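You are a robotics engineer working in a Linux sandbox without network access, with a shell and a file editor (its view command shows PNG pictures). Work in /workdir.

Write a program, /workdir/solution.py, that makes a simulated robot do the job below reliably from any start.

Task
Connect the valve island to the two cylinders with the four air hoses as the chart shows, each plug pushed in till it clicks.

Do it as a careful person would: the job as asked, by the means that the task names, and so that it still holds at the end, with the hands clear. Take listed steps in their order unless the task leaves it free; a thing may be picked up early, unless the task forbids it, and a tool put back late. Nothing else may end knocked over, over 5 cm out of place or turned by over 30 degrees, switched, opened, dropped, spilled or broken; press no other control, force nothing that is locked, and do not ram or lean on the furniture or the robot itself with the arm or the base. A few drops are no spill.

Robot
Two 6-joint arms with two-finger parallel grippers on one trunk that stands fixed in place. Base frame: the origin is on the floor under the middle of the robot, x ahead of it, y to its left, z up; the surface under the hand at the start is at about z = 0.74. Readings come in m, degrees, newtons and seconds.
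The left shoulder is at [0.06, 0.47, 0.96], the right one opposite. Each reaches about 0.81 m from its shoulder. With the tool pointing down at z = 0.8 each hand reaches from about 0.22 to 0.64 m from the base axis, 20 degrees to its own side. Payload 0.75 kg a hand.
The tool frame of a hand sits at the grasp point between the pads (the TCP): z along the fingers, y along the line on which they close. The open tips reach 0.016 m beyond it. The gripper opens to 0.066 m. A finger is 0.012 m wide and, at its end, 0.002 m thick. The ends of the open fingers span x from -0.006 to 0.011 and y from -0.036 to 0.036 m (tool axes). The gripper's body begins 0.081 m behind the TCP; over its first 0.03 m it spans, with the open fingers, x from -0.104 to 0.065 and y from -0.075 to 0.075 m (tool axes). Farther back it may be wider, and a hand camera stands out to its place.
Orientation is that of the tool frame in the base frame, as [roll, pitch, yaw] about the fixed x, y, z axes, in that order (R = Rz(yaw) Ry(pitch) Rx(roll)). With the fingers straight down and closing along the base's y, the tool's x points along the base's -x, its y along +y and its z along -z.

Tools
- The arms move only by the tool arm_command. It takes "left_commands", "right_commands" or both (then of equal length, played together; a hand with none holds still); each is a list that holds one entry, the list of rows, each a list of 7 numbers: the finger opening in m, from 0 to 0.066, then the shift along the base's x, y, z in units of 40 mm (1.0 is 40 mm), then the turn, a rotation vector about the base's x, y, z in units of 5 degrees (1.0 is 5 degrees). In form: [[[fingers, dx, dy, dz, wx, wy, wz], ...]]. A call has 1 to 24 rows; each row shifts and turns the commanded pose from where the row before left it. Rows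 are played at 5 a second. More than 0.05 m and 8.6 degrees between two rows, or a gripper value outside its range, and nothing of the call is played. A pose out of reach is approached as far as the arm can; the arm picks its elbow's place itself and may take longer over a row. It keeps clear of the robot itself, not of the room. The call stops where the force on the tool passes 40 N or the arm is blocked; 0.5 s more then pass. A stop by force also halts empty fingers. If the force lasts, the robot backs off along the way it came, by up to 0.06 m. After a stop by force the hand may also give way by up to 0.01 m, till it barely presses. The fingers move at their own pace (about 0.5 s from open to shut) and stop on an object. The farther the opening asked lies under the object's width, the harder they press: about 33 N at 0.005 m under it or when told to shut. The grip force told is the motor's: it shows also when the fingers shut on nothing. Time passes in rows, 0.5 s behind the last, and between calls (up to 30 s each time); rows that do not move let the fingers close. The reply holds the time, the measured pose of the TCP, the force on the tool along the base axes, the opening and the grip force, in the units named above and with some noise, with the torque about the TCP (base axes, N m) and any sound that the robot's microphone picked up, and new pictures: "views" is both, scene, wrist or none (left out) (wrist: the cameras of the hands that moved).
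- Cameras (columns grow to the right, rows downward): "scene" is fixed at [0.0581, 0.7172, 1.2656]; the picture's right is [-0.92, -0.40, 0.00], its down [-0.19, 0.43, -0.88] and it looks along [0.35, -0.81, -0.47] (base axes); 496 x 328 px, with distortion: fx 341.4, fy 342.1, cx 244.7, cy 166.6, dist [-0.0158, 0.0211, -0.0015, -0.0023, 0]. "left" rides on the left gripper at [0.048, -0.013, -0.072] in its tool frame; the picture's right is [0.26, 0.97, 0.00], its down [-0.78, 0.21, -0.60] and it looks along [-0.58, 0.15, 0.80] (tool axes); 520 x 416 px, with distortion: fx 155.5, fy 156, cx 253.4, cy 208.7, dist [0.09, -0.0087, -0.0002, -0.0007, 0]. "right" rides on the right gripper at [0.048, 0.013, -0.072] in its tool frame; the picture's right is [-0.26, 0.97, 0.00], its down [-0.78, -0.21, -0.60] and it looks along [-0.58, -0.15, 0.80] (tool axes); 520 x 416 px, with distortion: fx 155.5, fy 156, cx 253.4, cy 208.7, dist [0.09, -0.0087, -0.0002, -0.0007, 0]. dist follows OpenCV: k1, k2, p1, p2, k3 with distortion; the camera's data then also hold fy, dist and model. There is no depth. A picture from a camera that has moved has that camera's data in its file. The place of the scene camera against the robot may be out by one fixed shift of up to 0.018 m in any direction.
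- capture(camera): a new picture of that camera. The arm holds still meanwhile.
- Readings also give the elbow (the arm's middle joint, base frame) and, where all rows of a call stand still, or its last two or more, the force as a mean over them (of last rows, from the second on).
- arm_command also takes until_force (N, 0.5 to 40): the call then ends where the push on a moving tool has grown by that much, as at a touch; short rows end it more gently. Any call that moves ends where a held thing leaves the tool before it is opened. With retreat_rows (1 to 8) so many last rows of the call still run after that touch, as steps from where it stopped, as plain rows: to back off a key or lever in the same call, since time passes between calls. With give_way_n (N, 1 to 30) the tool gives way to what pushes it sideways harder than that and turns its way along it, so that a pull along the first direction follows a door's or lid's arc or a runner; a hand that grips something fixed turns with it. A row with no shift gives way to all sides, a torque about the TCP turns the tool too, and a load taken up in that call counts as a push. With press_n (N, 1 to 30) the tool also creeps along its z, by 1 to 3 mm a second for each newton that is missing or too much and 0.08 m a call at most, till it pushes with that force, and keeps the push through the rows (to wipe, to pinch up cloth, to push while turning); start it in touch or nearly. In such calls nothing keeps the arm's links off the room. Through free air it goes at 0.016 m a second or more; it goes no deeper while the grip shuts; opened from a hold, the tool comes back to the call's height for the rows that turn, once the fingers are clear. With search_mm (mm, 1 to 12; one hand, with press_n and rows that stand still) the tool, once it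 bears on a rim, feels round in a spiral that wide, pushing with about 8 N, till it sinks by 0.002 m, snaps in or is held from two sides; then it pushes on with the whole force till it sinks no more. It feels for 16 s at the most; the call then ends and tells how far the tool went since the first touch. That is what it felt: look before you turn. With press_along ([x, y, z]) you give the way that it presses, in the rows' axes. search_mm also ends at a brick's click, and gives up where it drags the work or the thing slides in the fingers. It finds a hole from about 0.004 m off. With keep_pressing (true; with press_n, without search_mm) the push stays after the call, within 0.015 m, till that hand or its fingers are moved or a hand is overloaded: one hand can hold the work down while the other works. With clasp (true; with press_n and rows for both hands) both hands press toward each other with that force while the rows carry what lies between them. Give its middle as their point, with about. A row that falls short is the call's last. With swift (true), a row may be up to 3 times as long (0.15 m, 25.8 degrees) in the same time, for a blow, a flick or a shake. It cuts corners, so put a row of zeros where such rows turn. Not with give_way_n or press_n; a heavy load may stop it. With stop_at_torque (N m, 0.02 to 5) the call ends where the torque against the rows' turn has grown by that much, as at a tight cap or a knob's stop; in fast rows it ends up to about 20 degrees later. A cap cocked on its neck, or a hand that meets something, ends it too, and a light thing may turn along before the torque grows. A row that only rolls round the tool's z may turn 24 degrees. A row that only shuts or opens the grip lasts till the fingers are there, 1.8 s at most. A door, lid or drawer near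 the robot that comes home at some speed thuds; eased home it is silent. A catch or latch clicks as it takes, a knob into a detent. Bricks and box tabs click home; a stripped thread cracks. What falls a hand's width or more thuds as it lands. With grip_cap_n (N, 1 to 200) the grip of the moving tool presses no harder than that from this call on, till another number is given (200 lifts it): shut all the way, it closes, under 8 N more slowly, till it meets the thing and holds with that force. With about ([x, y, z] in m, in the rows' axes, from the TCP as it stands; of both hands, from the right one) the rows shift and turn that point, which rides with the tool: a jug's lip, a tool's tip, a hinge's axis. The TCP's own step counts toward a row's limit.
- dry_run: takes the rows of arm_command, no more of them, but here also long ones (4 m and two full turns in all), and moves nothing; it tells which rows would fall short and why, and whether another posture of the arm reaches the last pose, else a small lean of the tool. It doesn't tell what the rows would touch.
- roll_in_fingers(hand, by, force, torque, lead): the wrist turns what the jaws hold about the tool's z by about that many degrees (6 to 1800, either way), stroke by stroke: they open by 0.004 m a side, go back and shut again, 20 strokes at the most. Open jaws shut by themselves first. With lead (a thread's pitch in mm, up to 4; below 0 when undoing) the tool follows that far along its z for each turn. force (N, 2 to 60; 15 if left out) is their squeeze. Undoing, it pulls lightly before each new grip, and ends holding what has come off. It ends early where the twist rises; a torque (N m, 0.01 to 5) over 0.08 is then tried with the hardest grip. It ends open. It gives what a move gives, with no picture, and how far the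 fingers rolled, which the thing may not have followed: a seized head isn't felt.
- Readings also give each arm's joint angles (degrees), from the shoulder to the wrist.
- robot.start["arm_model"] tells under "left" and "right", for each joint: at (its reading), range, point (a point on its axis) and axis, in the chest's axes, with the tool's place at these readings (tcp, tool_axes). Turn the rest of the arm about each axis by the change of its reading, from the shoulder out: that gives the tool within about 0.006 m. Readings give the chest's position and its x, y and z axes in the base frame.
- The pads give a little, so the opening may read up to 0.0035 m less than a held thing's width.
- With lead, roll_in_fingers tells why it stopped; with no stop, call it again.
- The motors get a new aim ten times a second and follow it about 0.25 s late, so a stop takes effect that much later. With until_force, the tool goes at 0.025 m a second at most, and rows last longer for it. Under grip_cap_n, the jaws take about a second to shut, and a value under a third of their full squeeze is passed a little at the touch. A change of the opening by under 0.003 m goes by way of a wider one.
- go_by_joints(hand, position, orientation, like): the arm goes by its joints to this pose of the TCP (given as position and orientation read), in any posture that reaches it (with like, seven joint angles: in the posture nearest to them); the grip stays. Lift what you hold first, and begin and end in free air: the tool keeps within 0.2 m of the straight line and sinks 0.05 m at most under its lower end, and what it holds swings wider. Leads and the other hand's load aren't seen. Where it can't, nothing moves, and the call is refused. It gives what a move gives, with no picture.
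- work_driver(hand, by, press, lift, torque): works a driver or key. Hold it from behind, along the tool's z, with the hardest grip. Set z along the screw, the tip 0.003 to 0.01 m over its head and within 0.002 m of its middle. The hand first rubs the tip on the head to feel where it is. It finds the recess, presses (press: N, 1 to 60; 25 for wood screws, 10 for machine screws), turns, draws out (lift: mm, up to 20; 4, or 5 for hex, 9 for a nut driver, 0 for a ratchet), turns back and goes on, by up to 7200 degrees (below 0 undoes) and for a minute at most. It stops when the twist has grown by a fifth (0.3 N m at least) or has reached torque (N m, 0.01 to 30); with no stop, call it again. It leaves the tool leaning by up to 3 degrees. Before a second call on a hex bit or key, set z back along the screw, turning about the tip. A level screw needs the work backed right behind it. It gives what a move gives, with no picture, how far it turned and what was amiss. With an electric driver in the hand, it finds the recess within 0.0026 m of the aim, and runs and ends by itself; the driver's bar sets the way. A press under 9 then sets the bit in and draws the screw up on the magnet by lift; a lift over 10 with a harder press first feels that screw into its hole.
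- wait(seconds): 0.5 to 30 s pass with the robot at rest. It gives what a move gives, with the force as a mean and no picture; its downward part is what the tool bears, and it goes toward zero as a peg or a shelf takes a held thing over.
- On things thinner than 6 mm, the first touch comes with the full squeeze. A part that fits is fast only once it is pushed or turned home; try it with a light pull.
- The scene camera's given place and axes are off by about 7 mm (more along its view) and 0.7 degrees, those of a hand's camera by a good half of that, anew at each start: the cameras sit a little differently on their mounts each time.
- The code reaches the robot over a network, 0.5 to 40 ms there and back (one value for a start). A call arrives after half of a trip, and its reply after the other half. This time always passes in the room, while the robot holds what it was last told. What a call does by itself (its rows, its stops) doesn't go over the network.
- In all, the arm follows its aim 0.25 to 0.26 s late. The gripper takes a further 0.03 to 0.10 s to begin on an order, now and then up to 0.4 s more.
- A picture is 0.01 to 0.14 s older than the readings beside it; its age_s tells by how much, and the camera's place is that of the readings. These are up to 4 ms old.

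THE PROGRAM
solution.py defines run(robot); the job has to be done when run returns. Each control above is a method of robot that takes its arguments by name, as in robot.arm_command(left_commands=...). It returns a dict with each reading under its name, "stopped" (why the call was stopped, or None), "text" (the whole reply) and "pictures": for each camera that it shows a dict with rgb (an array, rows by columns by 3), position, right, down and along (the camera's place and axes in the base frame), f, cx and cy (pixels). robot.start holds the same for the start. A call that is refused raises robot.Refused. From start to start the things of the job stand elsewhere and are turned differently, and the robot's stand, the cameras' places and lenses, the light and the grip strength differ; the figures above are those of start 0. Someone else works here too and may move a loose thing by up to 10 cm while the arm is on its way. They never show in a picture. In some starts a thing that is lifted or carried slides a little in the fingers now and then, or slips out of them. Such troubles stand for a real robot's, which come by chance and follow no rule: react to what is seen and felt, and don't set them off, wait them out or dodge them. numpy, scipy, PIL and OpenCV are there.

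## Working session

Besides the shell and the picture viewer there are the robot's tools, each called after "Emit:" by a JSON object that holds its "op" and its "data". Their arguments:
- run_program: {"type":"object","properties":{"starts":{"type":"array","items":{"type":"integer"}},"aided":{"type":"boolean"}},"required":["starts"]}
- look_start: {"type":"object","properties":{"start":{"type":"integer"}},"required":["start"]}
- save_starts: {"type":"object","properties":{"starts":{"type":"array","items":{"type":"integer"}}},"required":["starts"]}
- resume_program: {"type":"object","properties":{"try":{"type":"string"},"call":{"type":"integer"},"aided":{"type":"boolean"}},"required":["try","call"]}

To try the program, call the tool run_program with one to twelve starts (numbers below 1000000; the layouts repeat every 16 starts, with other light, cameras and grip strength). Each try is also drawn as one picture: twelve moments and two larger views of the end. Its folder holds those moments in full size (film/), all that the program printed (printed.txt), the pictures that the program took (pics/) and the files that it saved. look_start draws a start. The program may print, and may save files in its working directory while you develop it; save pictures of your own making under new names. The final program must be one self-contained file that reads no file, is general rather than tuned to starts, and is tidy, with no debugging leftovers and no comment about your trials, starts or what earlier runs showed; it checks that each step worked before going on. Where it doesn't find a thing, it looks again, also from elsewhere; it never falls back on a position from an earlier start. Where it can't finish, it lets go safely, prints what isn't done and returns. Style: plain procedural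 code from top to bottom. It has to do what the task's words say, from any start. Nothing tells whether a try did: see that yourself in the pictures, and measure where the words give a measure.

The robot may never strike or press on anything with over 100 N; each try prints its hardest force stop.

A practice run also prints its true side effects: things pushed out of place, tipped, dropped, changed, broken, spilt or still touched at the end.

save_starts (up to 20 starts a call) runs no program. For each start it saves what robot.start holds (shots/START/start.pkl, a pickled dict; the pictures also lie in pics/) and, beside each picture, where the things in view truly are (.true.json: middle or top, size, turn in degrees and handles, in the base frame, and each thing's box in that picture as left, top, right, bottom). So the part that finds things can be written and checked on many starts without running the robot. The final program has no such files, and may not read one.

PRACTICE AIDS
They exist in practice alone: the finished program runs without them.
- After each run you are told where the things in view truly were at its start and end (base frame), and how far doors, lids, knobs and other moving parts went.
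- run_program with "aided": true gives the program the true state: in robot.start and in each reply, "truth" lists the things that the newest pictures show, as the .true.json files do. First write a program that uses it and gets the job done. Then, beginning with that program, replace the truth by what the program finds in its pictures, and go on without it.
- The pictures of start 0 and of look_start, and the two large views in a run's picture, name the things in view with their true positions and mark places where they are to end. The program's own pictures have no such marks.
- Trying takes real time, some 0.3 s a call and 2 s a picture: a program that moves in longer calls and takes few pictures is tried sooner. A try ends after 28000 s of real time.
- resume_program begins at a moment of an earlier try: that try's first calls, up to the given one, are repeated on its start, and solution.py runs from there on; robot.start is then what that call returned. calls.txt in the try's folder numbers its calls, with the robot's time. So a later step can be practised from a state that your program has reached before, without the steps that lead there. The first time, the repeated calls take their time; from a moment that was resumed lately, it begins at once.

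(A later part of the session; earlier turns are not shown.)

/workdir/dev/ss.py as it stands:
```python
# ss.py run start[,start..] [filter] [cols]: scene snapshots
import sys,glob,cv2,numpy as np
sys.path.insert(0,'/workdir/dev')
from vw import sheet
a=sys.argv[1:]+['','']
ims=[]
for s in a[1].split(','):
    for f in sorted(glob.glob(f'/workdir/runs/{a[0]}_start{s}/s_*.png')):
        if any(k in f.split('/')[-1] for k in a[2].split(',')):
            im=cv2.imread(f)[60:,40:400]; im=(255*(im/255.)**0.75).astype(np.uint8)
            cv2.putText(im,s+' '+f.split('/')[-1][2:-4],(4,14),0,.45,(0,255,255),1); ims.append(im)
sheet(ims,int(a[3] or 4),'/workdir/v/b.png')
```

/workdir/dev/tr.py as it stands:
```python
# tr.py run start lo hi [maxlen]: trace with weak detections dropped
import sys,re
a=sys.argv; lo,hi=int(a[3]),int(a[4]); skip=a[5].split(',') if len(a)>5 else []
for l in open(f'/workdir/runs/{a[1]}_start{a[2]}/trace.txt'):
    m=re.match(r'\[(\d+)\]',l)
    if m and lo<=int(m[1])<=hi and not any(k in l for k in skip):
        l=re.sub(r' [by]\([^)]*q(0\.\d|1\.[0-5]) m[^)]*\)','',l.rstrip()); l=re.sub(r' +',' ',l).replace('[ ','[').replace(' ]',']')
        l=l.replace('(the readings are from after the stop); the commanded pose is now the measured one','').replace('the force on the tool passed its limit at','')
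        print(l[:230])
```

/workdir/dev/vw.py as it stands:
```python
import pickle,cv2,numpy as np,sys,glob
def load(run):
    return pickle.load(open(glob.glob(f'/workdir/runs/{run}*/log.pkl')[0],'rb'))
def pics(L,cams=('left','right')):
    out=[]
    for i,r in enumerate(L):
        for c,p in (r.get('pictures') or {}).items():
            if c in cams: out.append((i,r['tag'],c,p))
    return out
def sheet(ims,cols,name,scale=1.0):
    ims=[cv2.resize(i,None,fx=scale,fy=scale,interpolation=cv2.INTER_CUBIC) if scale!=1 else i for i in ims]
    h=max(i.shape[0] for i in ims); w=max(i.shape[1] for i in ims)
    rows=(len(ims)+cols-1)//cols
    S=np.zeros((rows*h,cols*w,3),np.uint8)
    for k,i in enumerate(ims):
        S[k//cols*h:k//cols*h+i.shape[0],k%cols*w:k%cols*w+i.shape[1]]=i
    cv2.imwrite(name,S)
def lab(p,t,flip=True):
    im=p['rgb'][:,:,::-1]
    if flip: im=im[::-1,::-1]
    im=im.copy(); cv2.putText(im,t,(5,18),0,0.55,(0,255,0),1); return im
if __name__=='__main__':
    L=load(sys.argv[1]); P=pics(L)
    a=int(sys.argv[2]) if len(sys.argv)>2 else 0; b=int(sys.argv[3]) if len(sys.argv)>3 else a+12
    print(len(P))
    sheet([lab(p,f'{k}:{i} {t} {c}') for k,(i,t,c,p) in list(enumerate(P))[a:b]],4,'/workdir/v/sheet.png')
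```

View /workdir/v/b.png

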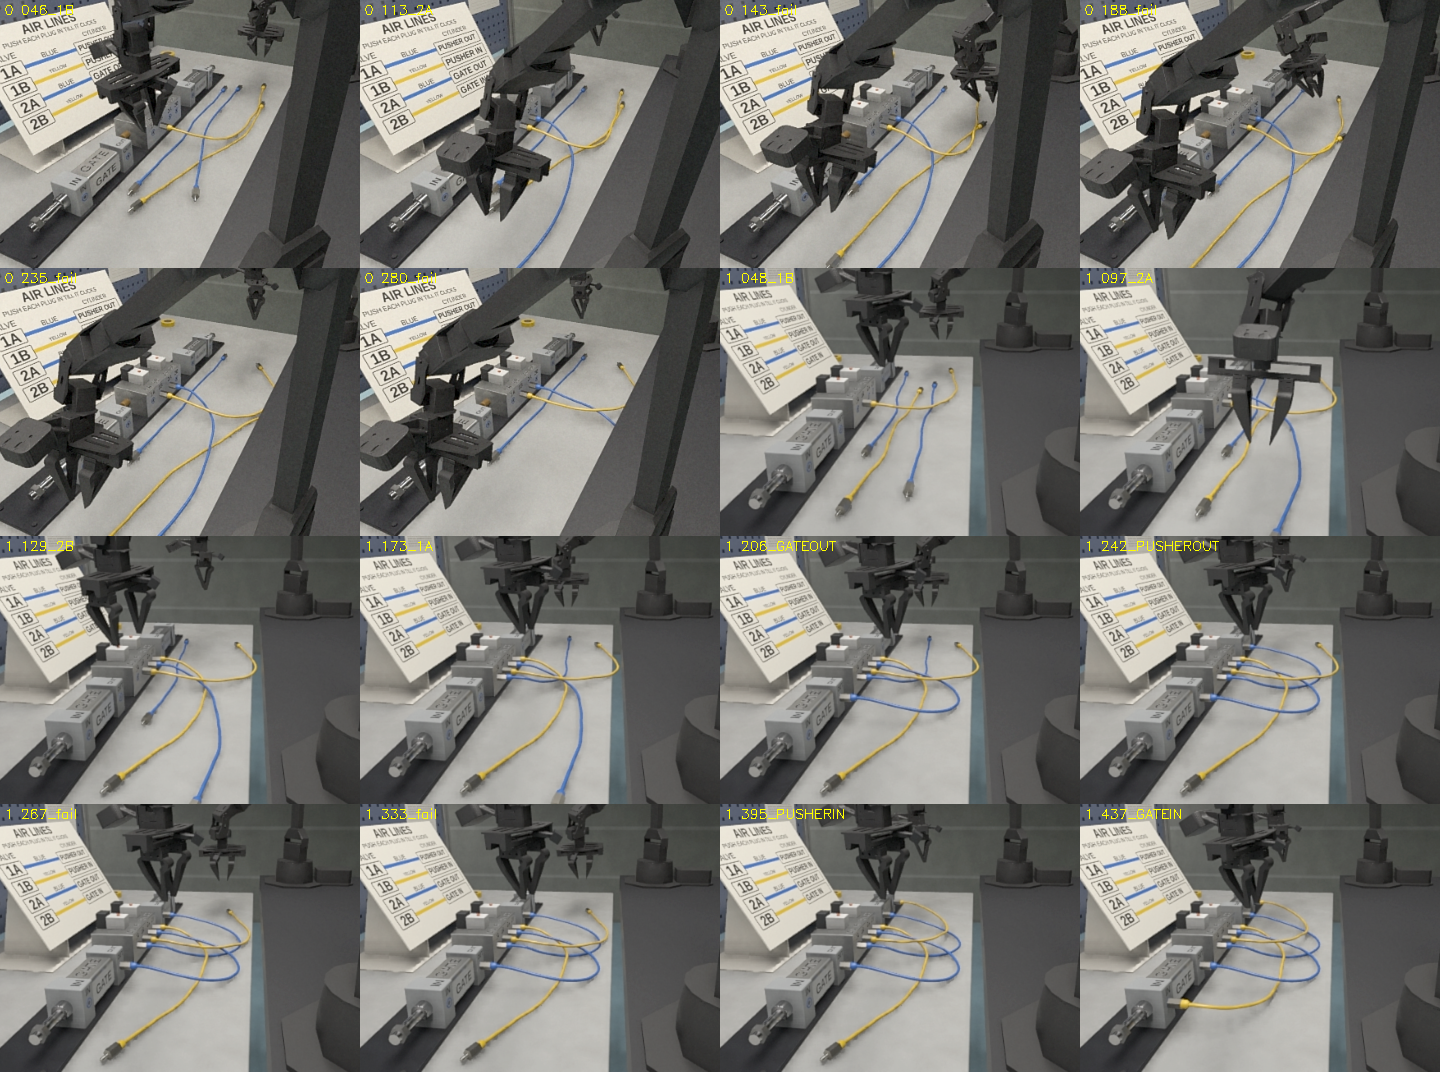

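```bash
cd /workdir; cat > dev/lay.py <<'E'
import json,glob,pickle,numpy as np,cv2
ims=[]
for s in range(16):
    th={}
    for cam in ('scene','left','right'):
        T=json.load(open(f'/workdir/shots/{s}/pics/000_{cam}.true.json'))['things']
        if len(T)>len(th): th=T
    ch=[t for t in th if 'chart' in t['name']]
    st=pickle.load(open(f'/workdir/shots/{s}/start.pkl','rb'))
    out=[];cur=None
    for t in th:
        if t['name'].endswith(' hose'): out.append([t['name'][0],t['centre']])
        elif t['name']=='hose plug': out[-1].append((t['centre'],t['yaw']+90))
    c=ch[0]['centre'] if ch else [0,0]
    ox=0.465 if c[0]<0.76 else 0.515; oy=c[1]+0.072
    print('%2d'%s,'chart',np.round(c[:2],2),' | '.join(o[0]+' '+' '.join('(%4d %4d y%4d)'%((p[0]-ox)*1000,p[1]*1000,(y+180)%360-180) for p,y in sorted(o[2:],key=lambda q:-q[0][1])) for o in out))
E
python dev/lay.py
```

```text
 0 chart [0.73 0.06] b ( -47  232 y  90) ( -48 -348 y -90) | y (-141  318 y 110) (-243 -194 y-137) | b (-179  190 y 111) ( -95 -377 y -99) | y ( -81  274 y  76) (-205 -285 y -87)
 1 chart [ 0.73 -0.07] b ( -55  190 y  85) ( -33 -388 y -85) | y ( -71  372 y  85) (-108 -206 y -94) | b (-163  313 y  92) (-145 -266 y -88) | y (-227  330 y  94) (-188 -249 y -86)
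 2 chart [0 0] b ( -43  371 y 108) (   3 -205 y -89) | y (  10  479 y  87) ( -55  -97 y -96) | b (-105  362 y  91) (-100 -218 y -89) | y (-134  268 y  86) (-174 -310 y -94)
 3 chart [0 0] b ( -24  432 y  91) ( -22 -149 y -90) | y ( -32  325 y  90) ( -33 -255 y -90) | b (-117  386 y  90) ( -90 -193 y -87) | y ( -60  439 y  80) (-170 -130 y-107)
 4 chart [0 0] b ( -39  382 y  90) ( -43 -198 y -90) | y (-128  362 y  89) (-228 -194 y-123) | b ( -91  246 y  93) ( -56 -333 y -87) | y (-184  265 y  97) ( -98 -309 y -82)
 5 chart [0 0] b ( -18  263 y  84) ( -14 -316 y -90) | y (   6  337 y  99) ( -94 -221 y-114) | b (-113  330 y  90) (-116 -250 y -91) | y (-165  407 y  93) (-135 -172 y -87)
 6 chart [0 0] b ( -37  263 y  90) ( -34 -317 y -90) | y ( -98  365 y  88) (-123 -214 y -93) | b (-151  210 y  91) (-137 -370 y -89) | y (-221  389 y  89) (-228 -191 y -91)
 7 chart [0 0] b ( -25  364 y  83) (  10 -210 y -91) | y (  20  283 y  81) ( -42 -291 y -91) | b ( -38  389 y  77) (-113 -184 y -90) | y (-123  472 y  87) (-177 -106 y -95)
 8 chart [ 0.75 -0.05] b ( -88  348 y 100) ( -41 -228 y -91) | y ( -53  372 y  90) (-156 -196 y-107) | b (-148  412 y  96) ( -81 -164 y -81) | y (-234  311 y  93) (-200 -268 y -87)
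 9 chart [0 0] b (  35  268 y  91) ( -72 -300 y-101) | y (  13  444 y  83) ( -82 -127 y -91) | b ( -23  337 y  85) ( -24 -241 y -90) | y (-165  387 y  92) (-147 -193 y -88)
10 chart [0 0] b ( -21  240 y  90) ( -16 -340 y -90) | y (  13  464 y  91) (  20 -116 y -89) | b (-203  289 y 123) ( -94 -267 y -88) | y ( -98  381 y  84) (-154 -197 y -95)
11 chart [0 0] b ( -21  122 y  91) (  10 -457 y -86) | y ( -66  252 y  92) ( -50 -327 y -88) | b ( -41  347 y  91) ( -33 -233 y -89) | y (-158  306 y  87) (-187 -273 y -93)
12 chart [ 0.73 -0.05] b ( -66  290 y  93) ( -31 -289 y -87) | y (-185  199 y 103) ( -66 -366 y -74) | b (-160  296 y 109) ( -93 -277 y -94) | y (-231  310 y  93) (-202 -270 y -87)
13 chart [0 0] b ( -62  219 y 114) (   8 -352 y -87) | y (  -6  329 y  88) ( -38 -251 y -92) | b (-136  191 y 100) ( -35 -380 y -80) | y (-162  275 y  91) (-154 -305 y -89)
14 chart [0 0] b ( -31  137 y  87) ( -92 -440 y -93) | y ( -46  256 y  85) (-123 -317 y -88) | b ( -94  121 y  84) ( -54 -456 y -89) | y (-202  170 y  92) (-187 -410 y -88)
15 chart [ 0.75 -0.1 ] b ( -66  201 y  90) ( -63 -380 y -90) | y ( -66  362 y  84) (-128 -214 y -96) | b (-183  207 y  90) (-183 -373 y -89) | y (-227  383 y  89) ( -31 -127 y -42)
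```

```bash
cd /workdir; for s in 2 5 8; do echo == $s; python dev/tr.py 020 $s 0 700 "rig [,sees,push,touch,ready,seen,try,grasped" | cut -c1-150; done; python dev/ss.py 020 2,5,8 "" 5
```

```text
== 2
[5] right take yellow [-232.5 -363.9 8.1] -92.8 room [30. 30.]
[13] down [1.3 0.5 1.9] F[-8 -6 26] lean 0
[18] drawn 0.41 y(-190 159 8.0 y87 q2.6 m0.7) [array([30., 30.])]
[25] left take yellow [-195.5 171.4 8.4] 88.9 room [30. 30.]
[30] down [0.7 -0.2 2.9] F[-7 7 21] lean 0
[35] left held [1.1 0.3 10.6] tilt 22.7 yaw -0.2 roll 0 boot 0.72 metal 0.71 tip 0.97 w 16.6 clear 4.64
[52] RESULT 1B
[59] left take blue [-159.2 307.1 8.3] 90.5 room [30. 30.]
[64] down [0.9 1.5 2.8] F[-11 4 28] lean 0
[69] drawn 0.41 b(-159 -168 7.8 y-86 q2.8 m0.8) [array([30., 30.])]
[76] right take blue [-157.1 -168.2 8.3] -86.1 room [30. 30.]
[80] down [0.1 1. 2.3] F[-8 -10 14] lean 0
[85] right held [-0.5 -0.2 10.4] tilt 20.9 yaw 0.3 roll -2 boot 0.87 metal 0.67 tip 0.78 w 16.6 clear 6.11
[101] RESULT 2A
[108] left take yellow [-39. 422.7 7.6] 87.5 room [30. 30.]
[113] down [3.5 1. 3.8] F[-10 0 18] lean -11
[118] drawn 0.41 y(-114 -159 7.7 y-96 q2.7 m0.8) [array([30., 30.])]
[125] right take yellow [-113.5 -161.5 8.1] -99.3 room [30. 30.]
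[131] down [1.4 1.2 2.2] F[-8 -9 9] lean 0
[136] right held [-1.4 -0.2 11.] tilt 19.4 yaw 0.0 roll 1 boot 0.84 metal 0.65 tip 0.73 w 16.6 clear 7.34
[152] RESULT 2B
[159] right take blue [-55.5 -264.8 8.4] -90.4 room [30. 30.]
[163] down [0. -0.8 3.6] F[-2 -1 13] lean 2
[168] drawn 0.41 b(-111 159 8.1 y95 q2.5 m0.6) [array([30. , 9.7])]
[170] drawn 0.44 b(-120 130 8.1 y94 q2.3 m0.6) [array([30. , 9.4])]
[172] drawn 0.47 b(-129 101 8.0 y95 q2.3 m0.6) [array([30. , 11.2])]
[179] left take blue [-134.2 110.1 8.] 96.7 room [30. 11.1]
[184] down [1. 0.2 8.6] F[-12 9 25] lean 0
[189] left held [7.2 0.3 8.8] tilt 25.0 yaw 0.3 roll 1 boot 0.72 metal 0.74 tip 1.16 w 16.6 clear -1.82
[189] FAILED the plug sat badly in the fingers
[203] drawn 0.41 b(-124 125 7.8 y79 q2.2 m0.4) [array([27.4, 30.])]
[205] left take blue [-131.5 149.8 8.] 80.2 room [27.4 30.]
[215] drawn 0.41 b(-127 126 7.7 y79 q2.4 m0.4) [array([26.6, 30.])]
[217] left take blue [-131.3 149.4 8.1] 79.7 room [27.8 30.]
[222] down [1.9 -0.6 6.] F[-9 7 24] lean 0
[227] left held [5.3 -0. 8.6] tilt 35.1 yaw -0.3 roll 34 boot 0.41 metal 0.57 tip 0.00 w 16.3 clear -0.649
[227] FAILED the plug sat badly in the fingers
[243] drawn 0.41 b(-124 135 8.0 y64 q2.6 m0.6) [array([30., 30.])]
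[244] left take blue [-126.9 147.1 8.7] 65.2 room [30. 30.]
[251] down [-0.1 -0.4 0.8] F[-8 7 14] lean 0
[256] left held [-0.5 0.5 10.8] tilt 17.2 yaw 0.8 roll 2 boot 0.80 metal 0.72 tip 1.33 w 16.6 clear 4.73
[273] RESULT 1A
[280] left take blue [-201.1 415.4 8.3] 85.5 room [30. 30.]
[287] stopped: stopped in row 8 (left hand):  44 N 
[287] down [2.5 -0.2 4.8] F[-1 -2 9] lean 0
[289] stopped: stopped in row 1 (left hand):  44 N 
[289] FAILED the fingers missed the plug
[291] stopped: stopped in row 1 (left hand):  56 N 
== 5
[3] right take yellow [-188.5 -219.9 8.4] -87.3 room [16.6 30.]
[7] down [1.7 0.9 1.7] F[-3 -3 12] lean 0
[12] drawn 0.41 y(-212 156 7.8 y89 q2.3 m0.4) [array([30., 30.])]
[19] left take yellow [-213.6 165.6 7.7] 89.6 room [30. 30.]
[24] down [0.4 0. 2.5] F[-6 7 22] lean 0
[29] left held [1.6 -0. 10.2] tilt 21.2 yaw 0.7 roll 1 boot 0.73 metal 0.61 tip 0.74 w 16.5 clear 4.1
[46] left held [2.9 -0.2 9.7] tilt 25.9 yaw 0.3 roll 2 boot 0.67 metal 0.60 tip 0.42 w 16.5 clear 2.35
[62] left held [1.3 -0.1 10.6] tilt 22.1 yaw 0.9 roll 4 boot 0.75 metal 0.62 tip 0.38 w 16.5 clear 4.47
[77] left held [2.6 -0.1 9.9] tilt 25.0 yaw 0.3 roll 3 boot 0.64 metal 0.60 tip 0.25 w 16.5 clear 2.77
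[91] left held [1.4 -0.2 11.3] tilt 24.8 yaw 0.3 roll 2 boot 0.74 metal 0.64 tip 0.24 w 16.5 clear 4.47
[109] left held [1.5 -0.1 11.4] tilt 24.5 yaw 0.3 roll 2 boot 0.76 metal 0.62 tip 0.48 w 16.5 clear 4.5
[127] FAILED the plug did not go into 1B
[143] drawn 0.41 y(-185 148 7.8 y89 q2.4 m0.6) [array([30. , 19.1])]
[144] left take yellow [-187.1 164.6 8.2] 89.5 room [30. 19.4]
[148] down [-0.5 -0.2 2.6] F[-7 8 19] lean 0
[153] left held [1.3 0.1 10.7] tilt 19.0 yaw 0.7 roll 3 boot 0.64 metal 0.61 tip 1.23 w 16.5 clear 4.58
[170] RESULT 1B
[178] left take blue [-169.9 280.3 8.5] 93.1 room [30. 30.]
[184] down [-0.1 0.5 1.7] F[-11 4 24] lean 0
[189] drawn 0.41 b(-164 -158 8.1 y-87 q2.7 m0.8) [array([30., 30.])]
[196] right take blue [-169.5 -168.2 7.9] -88.4 room [30. 30.]
[200] down [1.1 -0.7 0.8] F[-6 -10 8] lean 0
[205] right held [0.5 -0.3 10.2] tilt 19.5 yaw -0.1 roll -0 boot 0.86 metal 0.78 tip 1.47 w 16.5 clear 5.27
[221] RESULT 2A
[228] left take yellow [-50.1 286.5 8.] 100 room [30. 30.]
[234] down [0.1 0.9 2.5] F[-9 3 15] lean -5
[239] drawn 0.41 y(-93 -157 8.0 y-95 q2.8 m0.8) [array([26.7, 30.])]
[246] right take yellow [-97.5 -162.2 8.3] -94.3 room [25.2 30.]
[251] down [-0.1 -0.2 0.4] F[-10 -9 10] lean 0
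[256] right held [-1. -0.2 11.2] tilt 20.3 yaw -0.6 roll 0 boot 0.86 metal 0.68 tip 1.04 w 16.5 clear 6.93
[275] RESULT 2B
[282] right take blue [-61.6 -350.9 7.9] -77.5 room [30. 30.]
[287] down [0. -0.5 0.9] F[-8 -4 11] lean 0
[298] drawn 0.41 b(-142 153 7.8 y77 q2.0 m0.5) [array([9.8, 30.])]
[306] drawn 0.44 b(-155 118 7.9 y71 q2.1 m0.4) [array([12.1, 30.])]
[313] left take blue [-153.6 130.2 8.] 73.5 room [10.6 30.]
[318] down [1. -0.4 6.5] F[-9 8 22] lean 0
[323] left held [1.2 -0.3 10.2] tilt -1.0 yaw 0.2 roll 7 boot 0.70 metal 0.35 tip 0.73 w 16.5 clear -11.9
[323] FAILED the plug sat badly in the fingers
[339] drawn 0.41 b(-154 141 7.9 y71 q2.4 m0.6) [array([16.8, 30.])]
[340] left take blue [-153.1 151.4 8.2] 69.4 room [16.9 30.]
[345] down [2. 0. 2.4] F[-2 4 18] lean 0
[350] left held [2.2 -0.1 10.6] tilt 18.8 yaw 0.0 roll 2 boot 0.82 metal 0.67 tip 1.24 w 16.5 clear 3.44
[366] RESULT 1A
[373] left take blue [-204.5 398.1 7.5] 78 room [30. 30.]
[378] stopped: stopped in row 5 (left hand):  54 N 
[378] down [1.8 0.5 9.] F[-2 -2 5] lean 0
[383] left held [10.5 -0.2 7.] tilt 20.8 yaw 1.6 roll 30 boot 0.95 metal 0.68 tip 1.12 w 14.5 clear -5.36
[383] FAILED the plug sat badly in the fingers
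[398] left take blue [-191.3 408.5 7.7] 84.1 room [30. 30.]
[402] stopped: stopped in row 6 (left hand):  46 N 
[402] down [-0.9 0. 5.3] F[-2 -1 6] lean 0
[407] left held [5. 0.2 9.4] tilt 21.3 yaw 0.6 roll 29 boot 0.88 metal 0.74 tip 0.98 w 14.5 clear 0.595
[422] left held [5.2 0.1 9.3] tilt 21.9 yaw 0.6 roll 28 boot 0.66 metal 0.71 tip 0.99 w 14.5 clear 0.391
[422] FAILED the plug sat badly in the fingers
== 8
[3] right take yellow [-205.9 -323.3 8.2] -85.9 room [30. 30.]
[7] down [0.5 -1.3 2.7] F[-7 -6 27] lean 0
[12] drawn 0.41 y(-226 169 7.7 y96 q2.4 m0.7) [array([30., 30.])]
[19] left take yellow [-230.5 170. 7.7] 95.9 room [30. 30.]
[24] down [0.2 0.8 -2.9] F[-2 5 7] lean 16
[29] left held [-1.8 0.3 16.4] tilt 23.5 yaw 0.2 roll -11 boot 0.81 metal 0.73 tip 0.94 w 16.1 clear 9.54
[29] FAILED the plug sat badly in the fingers
[45] drawn 0.41 y(-184 175 7.6 y96 q2.2 m0.4) [array([30., 30.])]
[46] left take yellow [-190.6 172.8 7.4] 89.3 room [30. 30.]
[50] down [-0.9 2.2 2.6] F[-9 12 26] lean 0
[54] FAILED the plug slipped out of the fingers
[55] stopped: stopped in row 2 (left hand): the held thing left the tool; the commanded pose is now the measured one
[64] drawn 0.41 y(-186 178 7.7 y88 q2.5 m0.7) [array([30., 30.])]
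[65] left take yellow [-190.1 180.1 7.3] 87.5 room [30. 30.]
[69] down [0.1 1.3 2.3] F[-8 9 24] lean 0
[74] left held [1. 0. 10.3] tilt 23.0 yaw 0.9 roll 1 boot 0.73 metal 0.71 tip 0.73 w 16.4 clear 4.58
[87] RESULT 1B
[94] left take blue [-140.9 366.9 7.4] 95.5 room [30. 30.]
[100] down [0.9 -0.2 1.9] F[-10 2 31] lean 0
[105] drawn 0.41 b(-97 -169 7.6 y-78 q2.5 m0.6) [array([30., 30.])]
[112] right take blue [-93.5 -174.1 8.] -77.7 room [30. 30.]
[116] down [1.5 1.7 3.] F[-5 -5 13] lean 0
[121] stopped: stopped in row 13 (right hand): the held thing left the tool; the commanded pose is now the measured one
[121] FAILED the plug slipped out of the fingers
[132] left take blue [-83.9 300.3 7.2] 99.2 room [30. 26.8]
[138] down [-0.5 1. 1.7] F[-8 4 21] lean 0
[144] drawn 0.41 b(-53 -154 7.7 y-77 q2.5 m0.7) b(-84 -96 7.6 y-63 q2.3 m0.6) [array([30., 30.]), array([13.8, 30.])]
[151] right take blue [-67.5 -99.8 8.] -61.7 room [15.1 30.]
[155] down [2.5 1.7 2.9] F[0 0 9] lean 0
[160] right held [1.2 -0.3 11.] tilt 18.4 yaw -0.7 roll -9 boot 0.82 metal 0.74 tip 1.42 w 16.1 clear 4.24
[177] RESULT 2A
[184] left take yellow [-47.9 324.9 7.3] 89.2 room [30. 30.]
[189] down [-1. 0.8 1.5] F[-13 4 24] lean -6
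[194] drawn 0.41 y(-131 -178 7.6 y-95 q2.5 m0.7) [array([30., 30.])]
[201] right take yellow [-128.9 -179.9 8.3] -94.5 room [30. 30.]
[207] down [0.7 -0.2 2.6] F[-6 -10 15] lean 0
[212] right held [1. -0.3 10.2] tilt 20.5 yaw 0.1 roll -2 boot 0.79 metal 0.68 tip 0.98 w 16.4 clear 4.67
[228] right held [1.1 -0.3 10.1] tilt 20.5 yaw -0.2 roll -2 boot 0.83 metal 0.72 tip 1.23 w 16.4 clear 4.61
[244] RESULT 2B
[251] right take blue [-36.2 -153.1 8.1] -67.6 room [30. 30.]
[255] down [-0.3 -0.1 5.2] F[-12 -12 18] lean 14
[260] drawn 0.41 b(-138 176 7.7 y99 q2.5 m0.6) [array([30. , 8.9])]
[262] drawn 0.44 b(-147 141 7.8 y101 q2.4 m0.6) [array([30. , 10.3])]
[264] drawn 0.47 b(-154 110 7.8 y102 q2.5 m0.7) [array([24. , 10.7])]
[271] left take blue [-160. 113.1 8.1] 103 room [23.7 10.4]
[276] down [0.1 0.2 0.9] F[-6 8 14] lean 0
[281] left held [4.3 -0. 9.7] tilt 29.5 yaw -0.1 roll 6 boot 0.56 metal 0.59 tip 0.00 w 16.4 clear 0.984
[293] left held [2.8 0.1 11.2] tilt 28.5 yaw -0.1 roll 9 boot 0.68 metal 0.64 tip 0.00 w 16.4 clear 3.04
[308] left held [0.6 0.2 13.2] tilt 14.9 yaw 1.2 roll 31 boot 0.77 metal 0.48 tip 0.53 w 14.6 clear 2.37
[325] left held [3.5 0. 12.9] tilt 22.6 yaw -0.5 roll 29 boot 0.61 metal 0.65 tip 1.18 w 14.6 clear 3.27
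[343] left held [0.5 0.2 14.5] tilt 16.8 yaw 0.9 roll 29 boot 0.81 metal 0.43 tip 0.74 w 14.3 clear 4.49
[343] FAILED the plug sat badly in the fingers
```

View /workdir/v/b.png

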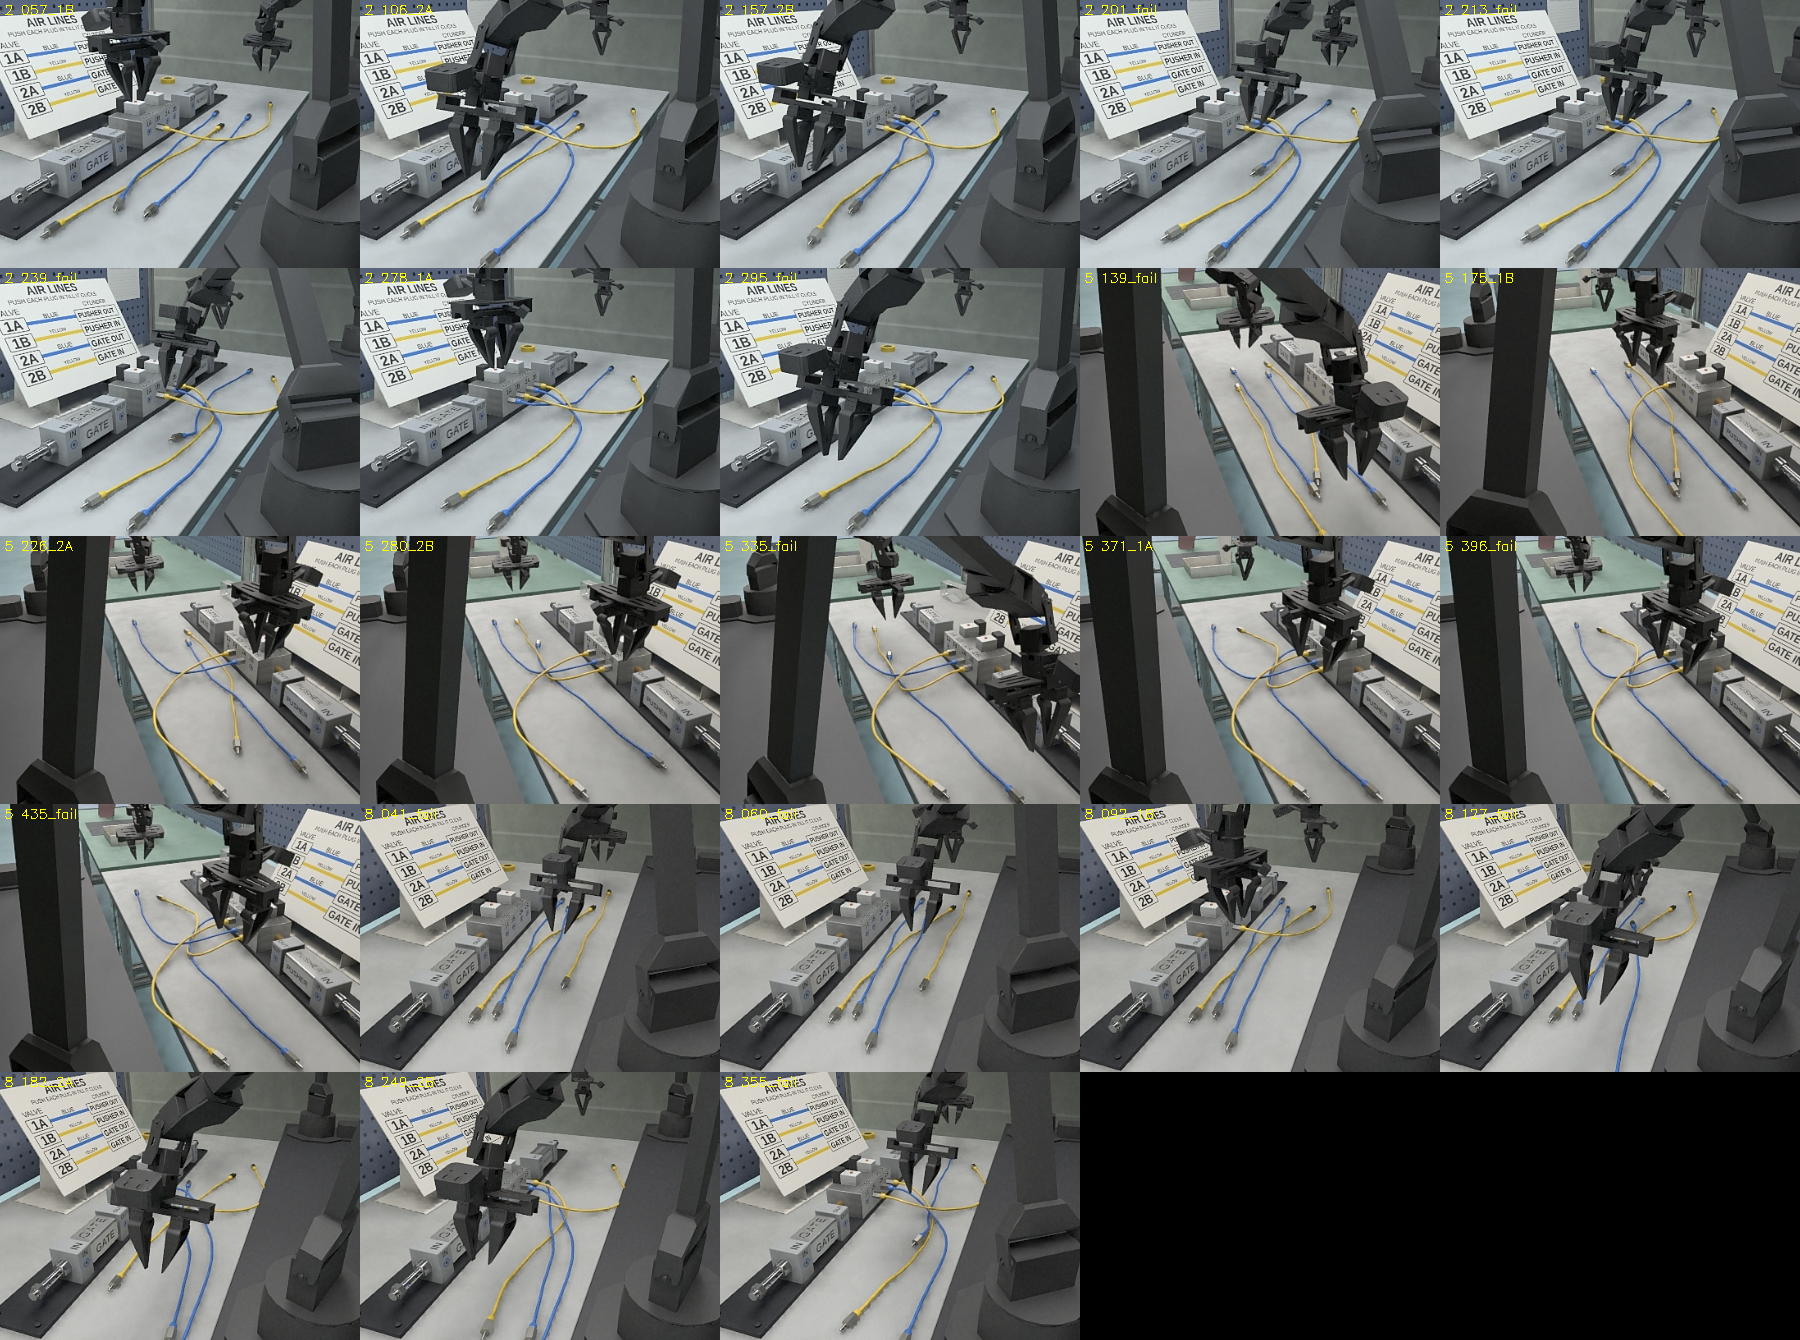

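```bash
cd /workdir; wc -l src/* dev/dbg.py; cat dev/build.sh; cat src/a_base.py src/e_arm.py
```

```text
   63 src/a_base.py
  155 src/b_pic.py
  157 src/c_see.py
  128 src/d_plug.py
  175 src/e_arm.py
  409 src/f_job.py
   46 dev/dbg.py
 1133 total
#!/bin/bash
# build.sh [final]
cd /workdir
if [ "$1" = final ]; then cat src/[a-z]_*.py | grep -v '#DBG$' > solution.py; else cat src/[a-z]_*.py dev/dbg.py > solution.py; fi
python -m py_compile solution.py && wc -l solution.py
"""Connects a valve island to two cylinders with four push-in air hoses.

Each hand works from its own camera: it finds the rig and the plugs, picks a plug off
the table, measures how the plug sits in the fingers, lines it up with its port and
pushes it in till it snaps.  Lengths are in metres, angles in radians unless named.
"""
import cv2
import numpy as np
from scipy.ndimage import map_coordinates
from scipy.spatial.transform import Rotation

MM = 0.001
DEG = np.pi / 180
X, Y, Z = np.eye(3)
HANDS = ("left", "right")
SIDE = {"left": 1, "right": -1}
TABLE = 0.74

# The rig's own frame: x into the port faces, y to the left, z up from the table.
PORT_Y = {"GATE IN": 0.330, "GATE OUT": 0.180, "1A": 0.066, "1B": 0.026,
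          "2A": -0.026, "2B": -0.066, "PUSHER OUT": -0.180, "PUSHER IN": -0.330}
PORT_Z = 0.048

# The chart, as colour, valve port and cylinder port.  The inner valve ports come first,
# since the fingers need room beside them.
CHART = [("yellow", "1B", "PUSHER IN"), ("blue", "2A", "GATE OUT"),
         ("yellow", "2B", "GATE IN"), ("blue", "1A", "PUSHER OUT")]
HOSE_LENGTH = 0.58      # between the middles of its plugs


def check(condition, trouble):
    """Ends the present attempt when a step has not worked."""
    if not condition:
        raise RuntimeError(trouble)


# ---------------------------------------------------------------- geometry

def turn(vector):
    return Rotation.from_rotvec(vector).as_matrix()


def turn_between(start, end):
    return Rotation.from_matrix(end @ start.T).as_rotvec()


def unit(v):
    return v / np.maximum(np.linalg.norm(v, axis=-1, keepdims=True), 1e-12)


def wrap(angle):
    return (angle + np.pi) % (2 * np.pi) - np.pi


def attitude(yaw=0.0, tilt=0.0, roll=0.0):
    """Tool axes: fingers down, tipped forward by tilt, rolled about the forward line."""
    return turn(yaw * Z) @ turn(roll * X) @ turn(-tilt * Y) @ np.diag([-1.0, 1.0, -1.0])


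def read_pose(reply, hand):
    axes = Rotation.from_euler("xyz", reply[hand + "_orientation"], degrees=True)
    return np.array(reply[hand + "_position"], float), axes.as_matrix()



# ---------------------------------------------------------------- moving the arms
# Goals are true poses of the tool in the rig's frame.  Each arm keeps what its camera last
# told about the error of its readings: a shift of the place and a lean of the axes.

JOINTS = [0, 1, 3, 4, 5, 6]
DEAD_BAND = np.array([0.08, 0.84, 0.33, 0.15, 0.12, 0.05]) * DEG    # friction, to either side
STIFFNESS = np.array([64, 156, 315, 37, 100, 8.0])                  # N m per radian
MOST_LAG = 0.065        # an aim farther from the tool counts as a blocked arm
WIDE = 0.066


def new_cell(robot):
    cell = {"robot": robot, "reply": robot.start, "heading": np.eye(3), "filled": [], "setbacks": 0}
    for hand in HANDS:
        cell[hand] = {"cell": cell, "hand": hand, "side": SIDE[hand], "model": robot.start["arm_model"][hand],
                      "aim": read_pose(robot.start, hand), "grip": WIDE, "sag": np.zeros(6),
                      "shift": -np.array([0.5, 0, TABLE]), "lean": np.eye(3), "eye": None, "plug": None}
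    return cell


def forward(arm, joints):
    """The tool's pose in the base frame and its Jacobian."""
    model, reply = arm["model"], arm["cell"]["reply"]
    axes, place = np.array(reply["chest axes"]).T, np.array(reply["chest position"])
    lines = []
    for angle, k in zip(joints, JOINTS):
        axis, point = unit(np.array(model["axis"][k])), np.array(model["point"][k])
        lines.append((axes @ axis, axes @ point + place))
        step = turn(axis * (angle - model["at"][k] * DEG))
        place, axes = place + axes @ (point - step @ point), axes @ step
    place = place + axes @ model["tcp"]
    axes = Rotation.from_matrix(axes @ np.array(model["tool_axes"]).T).as_matrix()
    directions, points = np.array(lines).transpose(1, 0, 2)
    return (place, axes), np.c_[np.cross(directions, place - points), directions].T


def inverse(arm, pose, joints):
    """Joint angles for a pose in the base frame, reached from the given ones."""
    for _ in range(40):
        (place, axes), jacobian = forward(arm, joints)
        error = np.r_[pose[0] - place, turn_between(axes, pose[1])]
        if np.abs(error).max() < 1e-6:
            break
        step = np.linalg.solve(jacobian.T @ jacobian + 1e-5 * np.eye(6), jacobian.T @ error)
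        joints = joints + step * min(1, 0.25 / np.abs(step).max())
        joints[2] = max(joints[2], 5 * DEG)
    return joints


def joints_now(arm):
    reply = arm["cell"]["reply"]
    return inverse(arm, read_pose(reply, arm["hand"]), np.array(reply[arm["hand"] + "_joint angles"])[JOINTS] * DEG)


def joints_for(arm, pose):
    reading = arm["cell"]["heading"].T @ (pose[0] - arm["shift"]), arm["lean"].T @ pose[1]
    return inverse(arm, reading, joints_now(arm))


def pose_now(arm):
    place, axes = read_pose(arm["cell"]["reply"], arm["hand"])
    return arm["cell"]["heading"] @ place + arm["shift"], arm["lean"] @ axes


def set_pose_now(arm, pose):
    place, axes = read_pose(arm["cell"]["reply"], arm["hand"])
    arm["shift"], arm["lean"] = pose[0] - arm["cell"]["heading"] @ place, pose[1] @ axes.T


def grip_width(arm):
    return arm["cell"]["reply"][arm["hand"] + "_grip_width"]


def holding(arm):
    return arm["grip"] == 0 and 0.012 < grip_width(arm) < 0.0185


def resting_aim(arm):
    """The aim at which the arm stays where it is without pushing."""
    return forward(arm, joints_now(arm) + arm["sag"])[0]


def way_to(arm, aim):
    """The shift and the turn from the arm's aim to a new one, in the units of a row."""
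    way = np.r_[aim[0] - arm["aim"][0], turn_between(arm["aim"][1], aim[1])]
    return way / np.repeat([0.04, 5 * DEG], 3)


def in_reach(arm, pose):
    row = [0.03] + way_to(arm, forward(arm, joints_for(arm, pose) + arm["sag"])[0]).tolist()
    reply = arm["cell"]["robot"].dry_run(**{arm["hand"] + "_commands": [[row]]})
    return arm["hand"] + " hand would fall short" not in reply


def play(legs, step=0.03, still=1, look=False, free=True):
    """Takes each arm's aim in a straight line to a new one, with the fingers at arm["grip"]."""
    cell = legs[0][0]["cell"]
    ways = [way_to(arm, aim) for arm, aim in legs]
    count = max(int(max(np.linalg.norm(w[:3]) * 0.04 / step, np.linalg.norm(w[3:]) / 1.4)) + 1 for w in ways)
    rows = {}
    for (arm, aim), way in zip(legs, ways):
        rows[arm["hand"] + "_commands"] = ([[arm["grip"]] + (way / count).tolist()] * count
                                           + [[arm["grip"]] + [0.0] * 6] * still)
        arm["aim"] = aim
    for first in range(0, count + still, 24):
        views = {"views": "wrist"} if look and first + 24 >= count + still else {}
        cell["reply"] = cell["robot"].arm_command(
            **{name: [part[first:first + 24]] for name, part in rows.items()}, **views)
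        record(cell)  #DBG
        if cell["reply"]["stopped"]:
            say("stopped:", cell["reply"]["stopped"])  #DBG
            for arm, _ in legs:
                arm["aim"] = resting_aim(arm) if free else read_pose(cell["reply"], arm["hand"])
            return False
    return True


def move(legs, step=0.03, look=False, push=None):
    """Moves arms to poses, allowing for sag and friction; push is a force along the rig's x.

    Without a push the way has to be free, and the move teaches how the joints sag.
    """
    plans = []
    for arm, pose in legs:
        now, goal = joints_now(arm), joints_for(arm, pose)
        aim = goal + arm["sag"] + np.sign(goal - now) * DEAD_BAND
        if push is None:
            aim = np.where(np.abs(goal - now) > 0.04 * DEG, aim, inverse(arm, arm["aim"], now))
        else:
            jacobian = forward(arm, goal)[1][:3]
            bend = arm["cell"]["heading"][0] @ jacobian / STIFFNESS
            aim += bend * min(push, MOST_LAG / np.linalg.norm(jacobian @ bend))
        plans.append((arm, now, aim))
    done = play([(arm, forward(arm, aim)[0]) for arm, _, aim in plans], step, look=look, free=push is None)
    for arm, before, aim in plans:
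        check(not arm["plug"] or holding(arm), "the plug slipped out of the fingers")
        if push is None:
            check(done, "the arm was stopped on its way")
            now = joints_now(arm)
            went, lag = now - before, aim - now
            rate = np.interp(np.abs(went), [0.11 * DEG, 0.12 * DEG, 1.5 * DEG], [0, 0.5, 1])
            sag = arm["sag"] + rate * (lag - np.sign(went) * DEAD_BAND - arm["sag"])
            arm["sag"] = np.clip(np.clip(sag, lag - 1.2 * DEAD_BAND, lag + 1.2 * DEAD_BAND), -6 * DEG, 6 * DEG)


def settle(arm, pose, tolerance, step=0.02, tries=5):
    """Moves again and again till the readings are within the tolerance along each axis."""
    for _ in range(tries):
        move([(arm, pose)], step)
        if (np.abs(pose_now(arm)[0] - pose[0]) < tolerance).all():
            break


def set_grip(arm, opening):
    """Eases any push and sets the fingers."""
    play([(arm, resting_aim(arm))], 0.006, free=False)
    arm["grip"] = opening
    play([(arm, arm["aim"])], still=4, free=False)


def picture(arm):
    """The arm's picture: the one that came with the last move, else a new one."""
    cell, hand = arm["cell"], arm["hand"]
    if hand not in (cell["reply"].get("pictures") or {}):
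        cell["reply"] = dict(cell["reply"], pictures=cell["robot"].capture(camera=hand)["pictures"])
        record(cell, True)  #DBG
    return make_view(cell["reply"], hand)


def look(arm):
    view = dict(picture(arm), eye=arm["eye"])
    hide_fingers(view)
    return view
```

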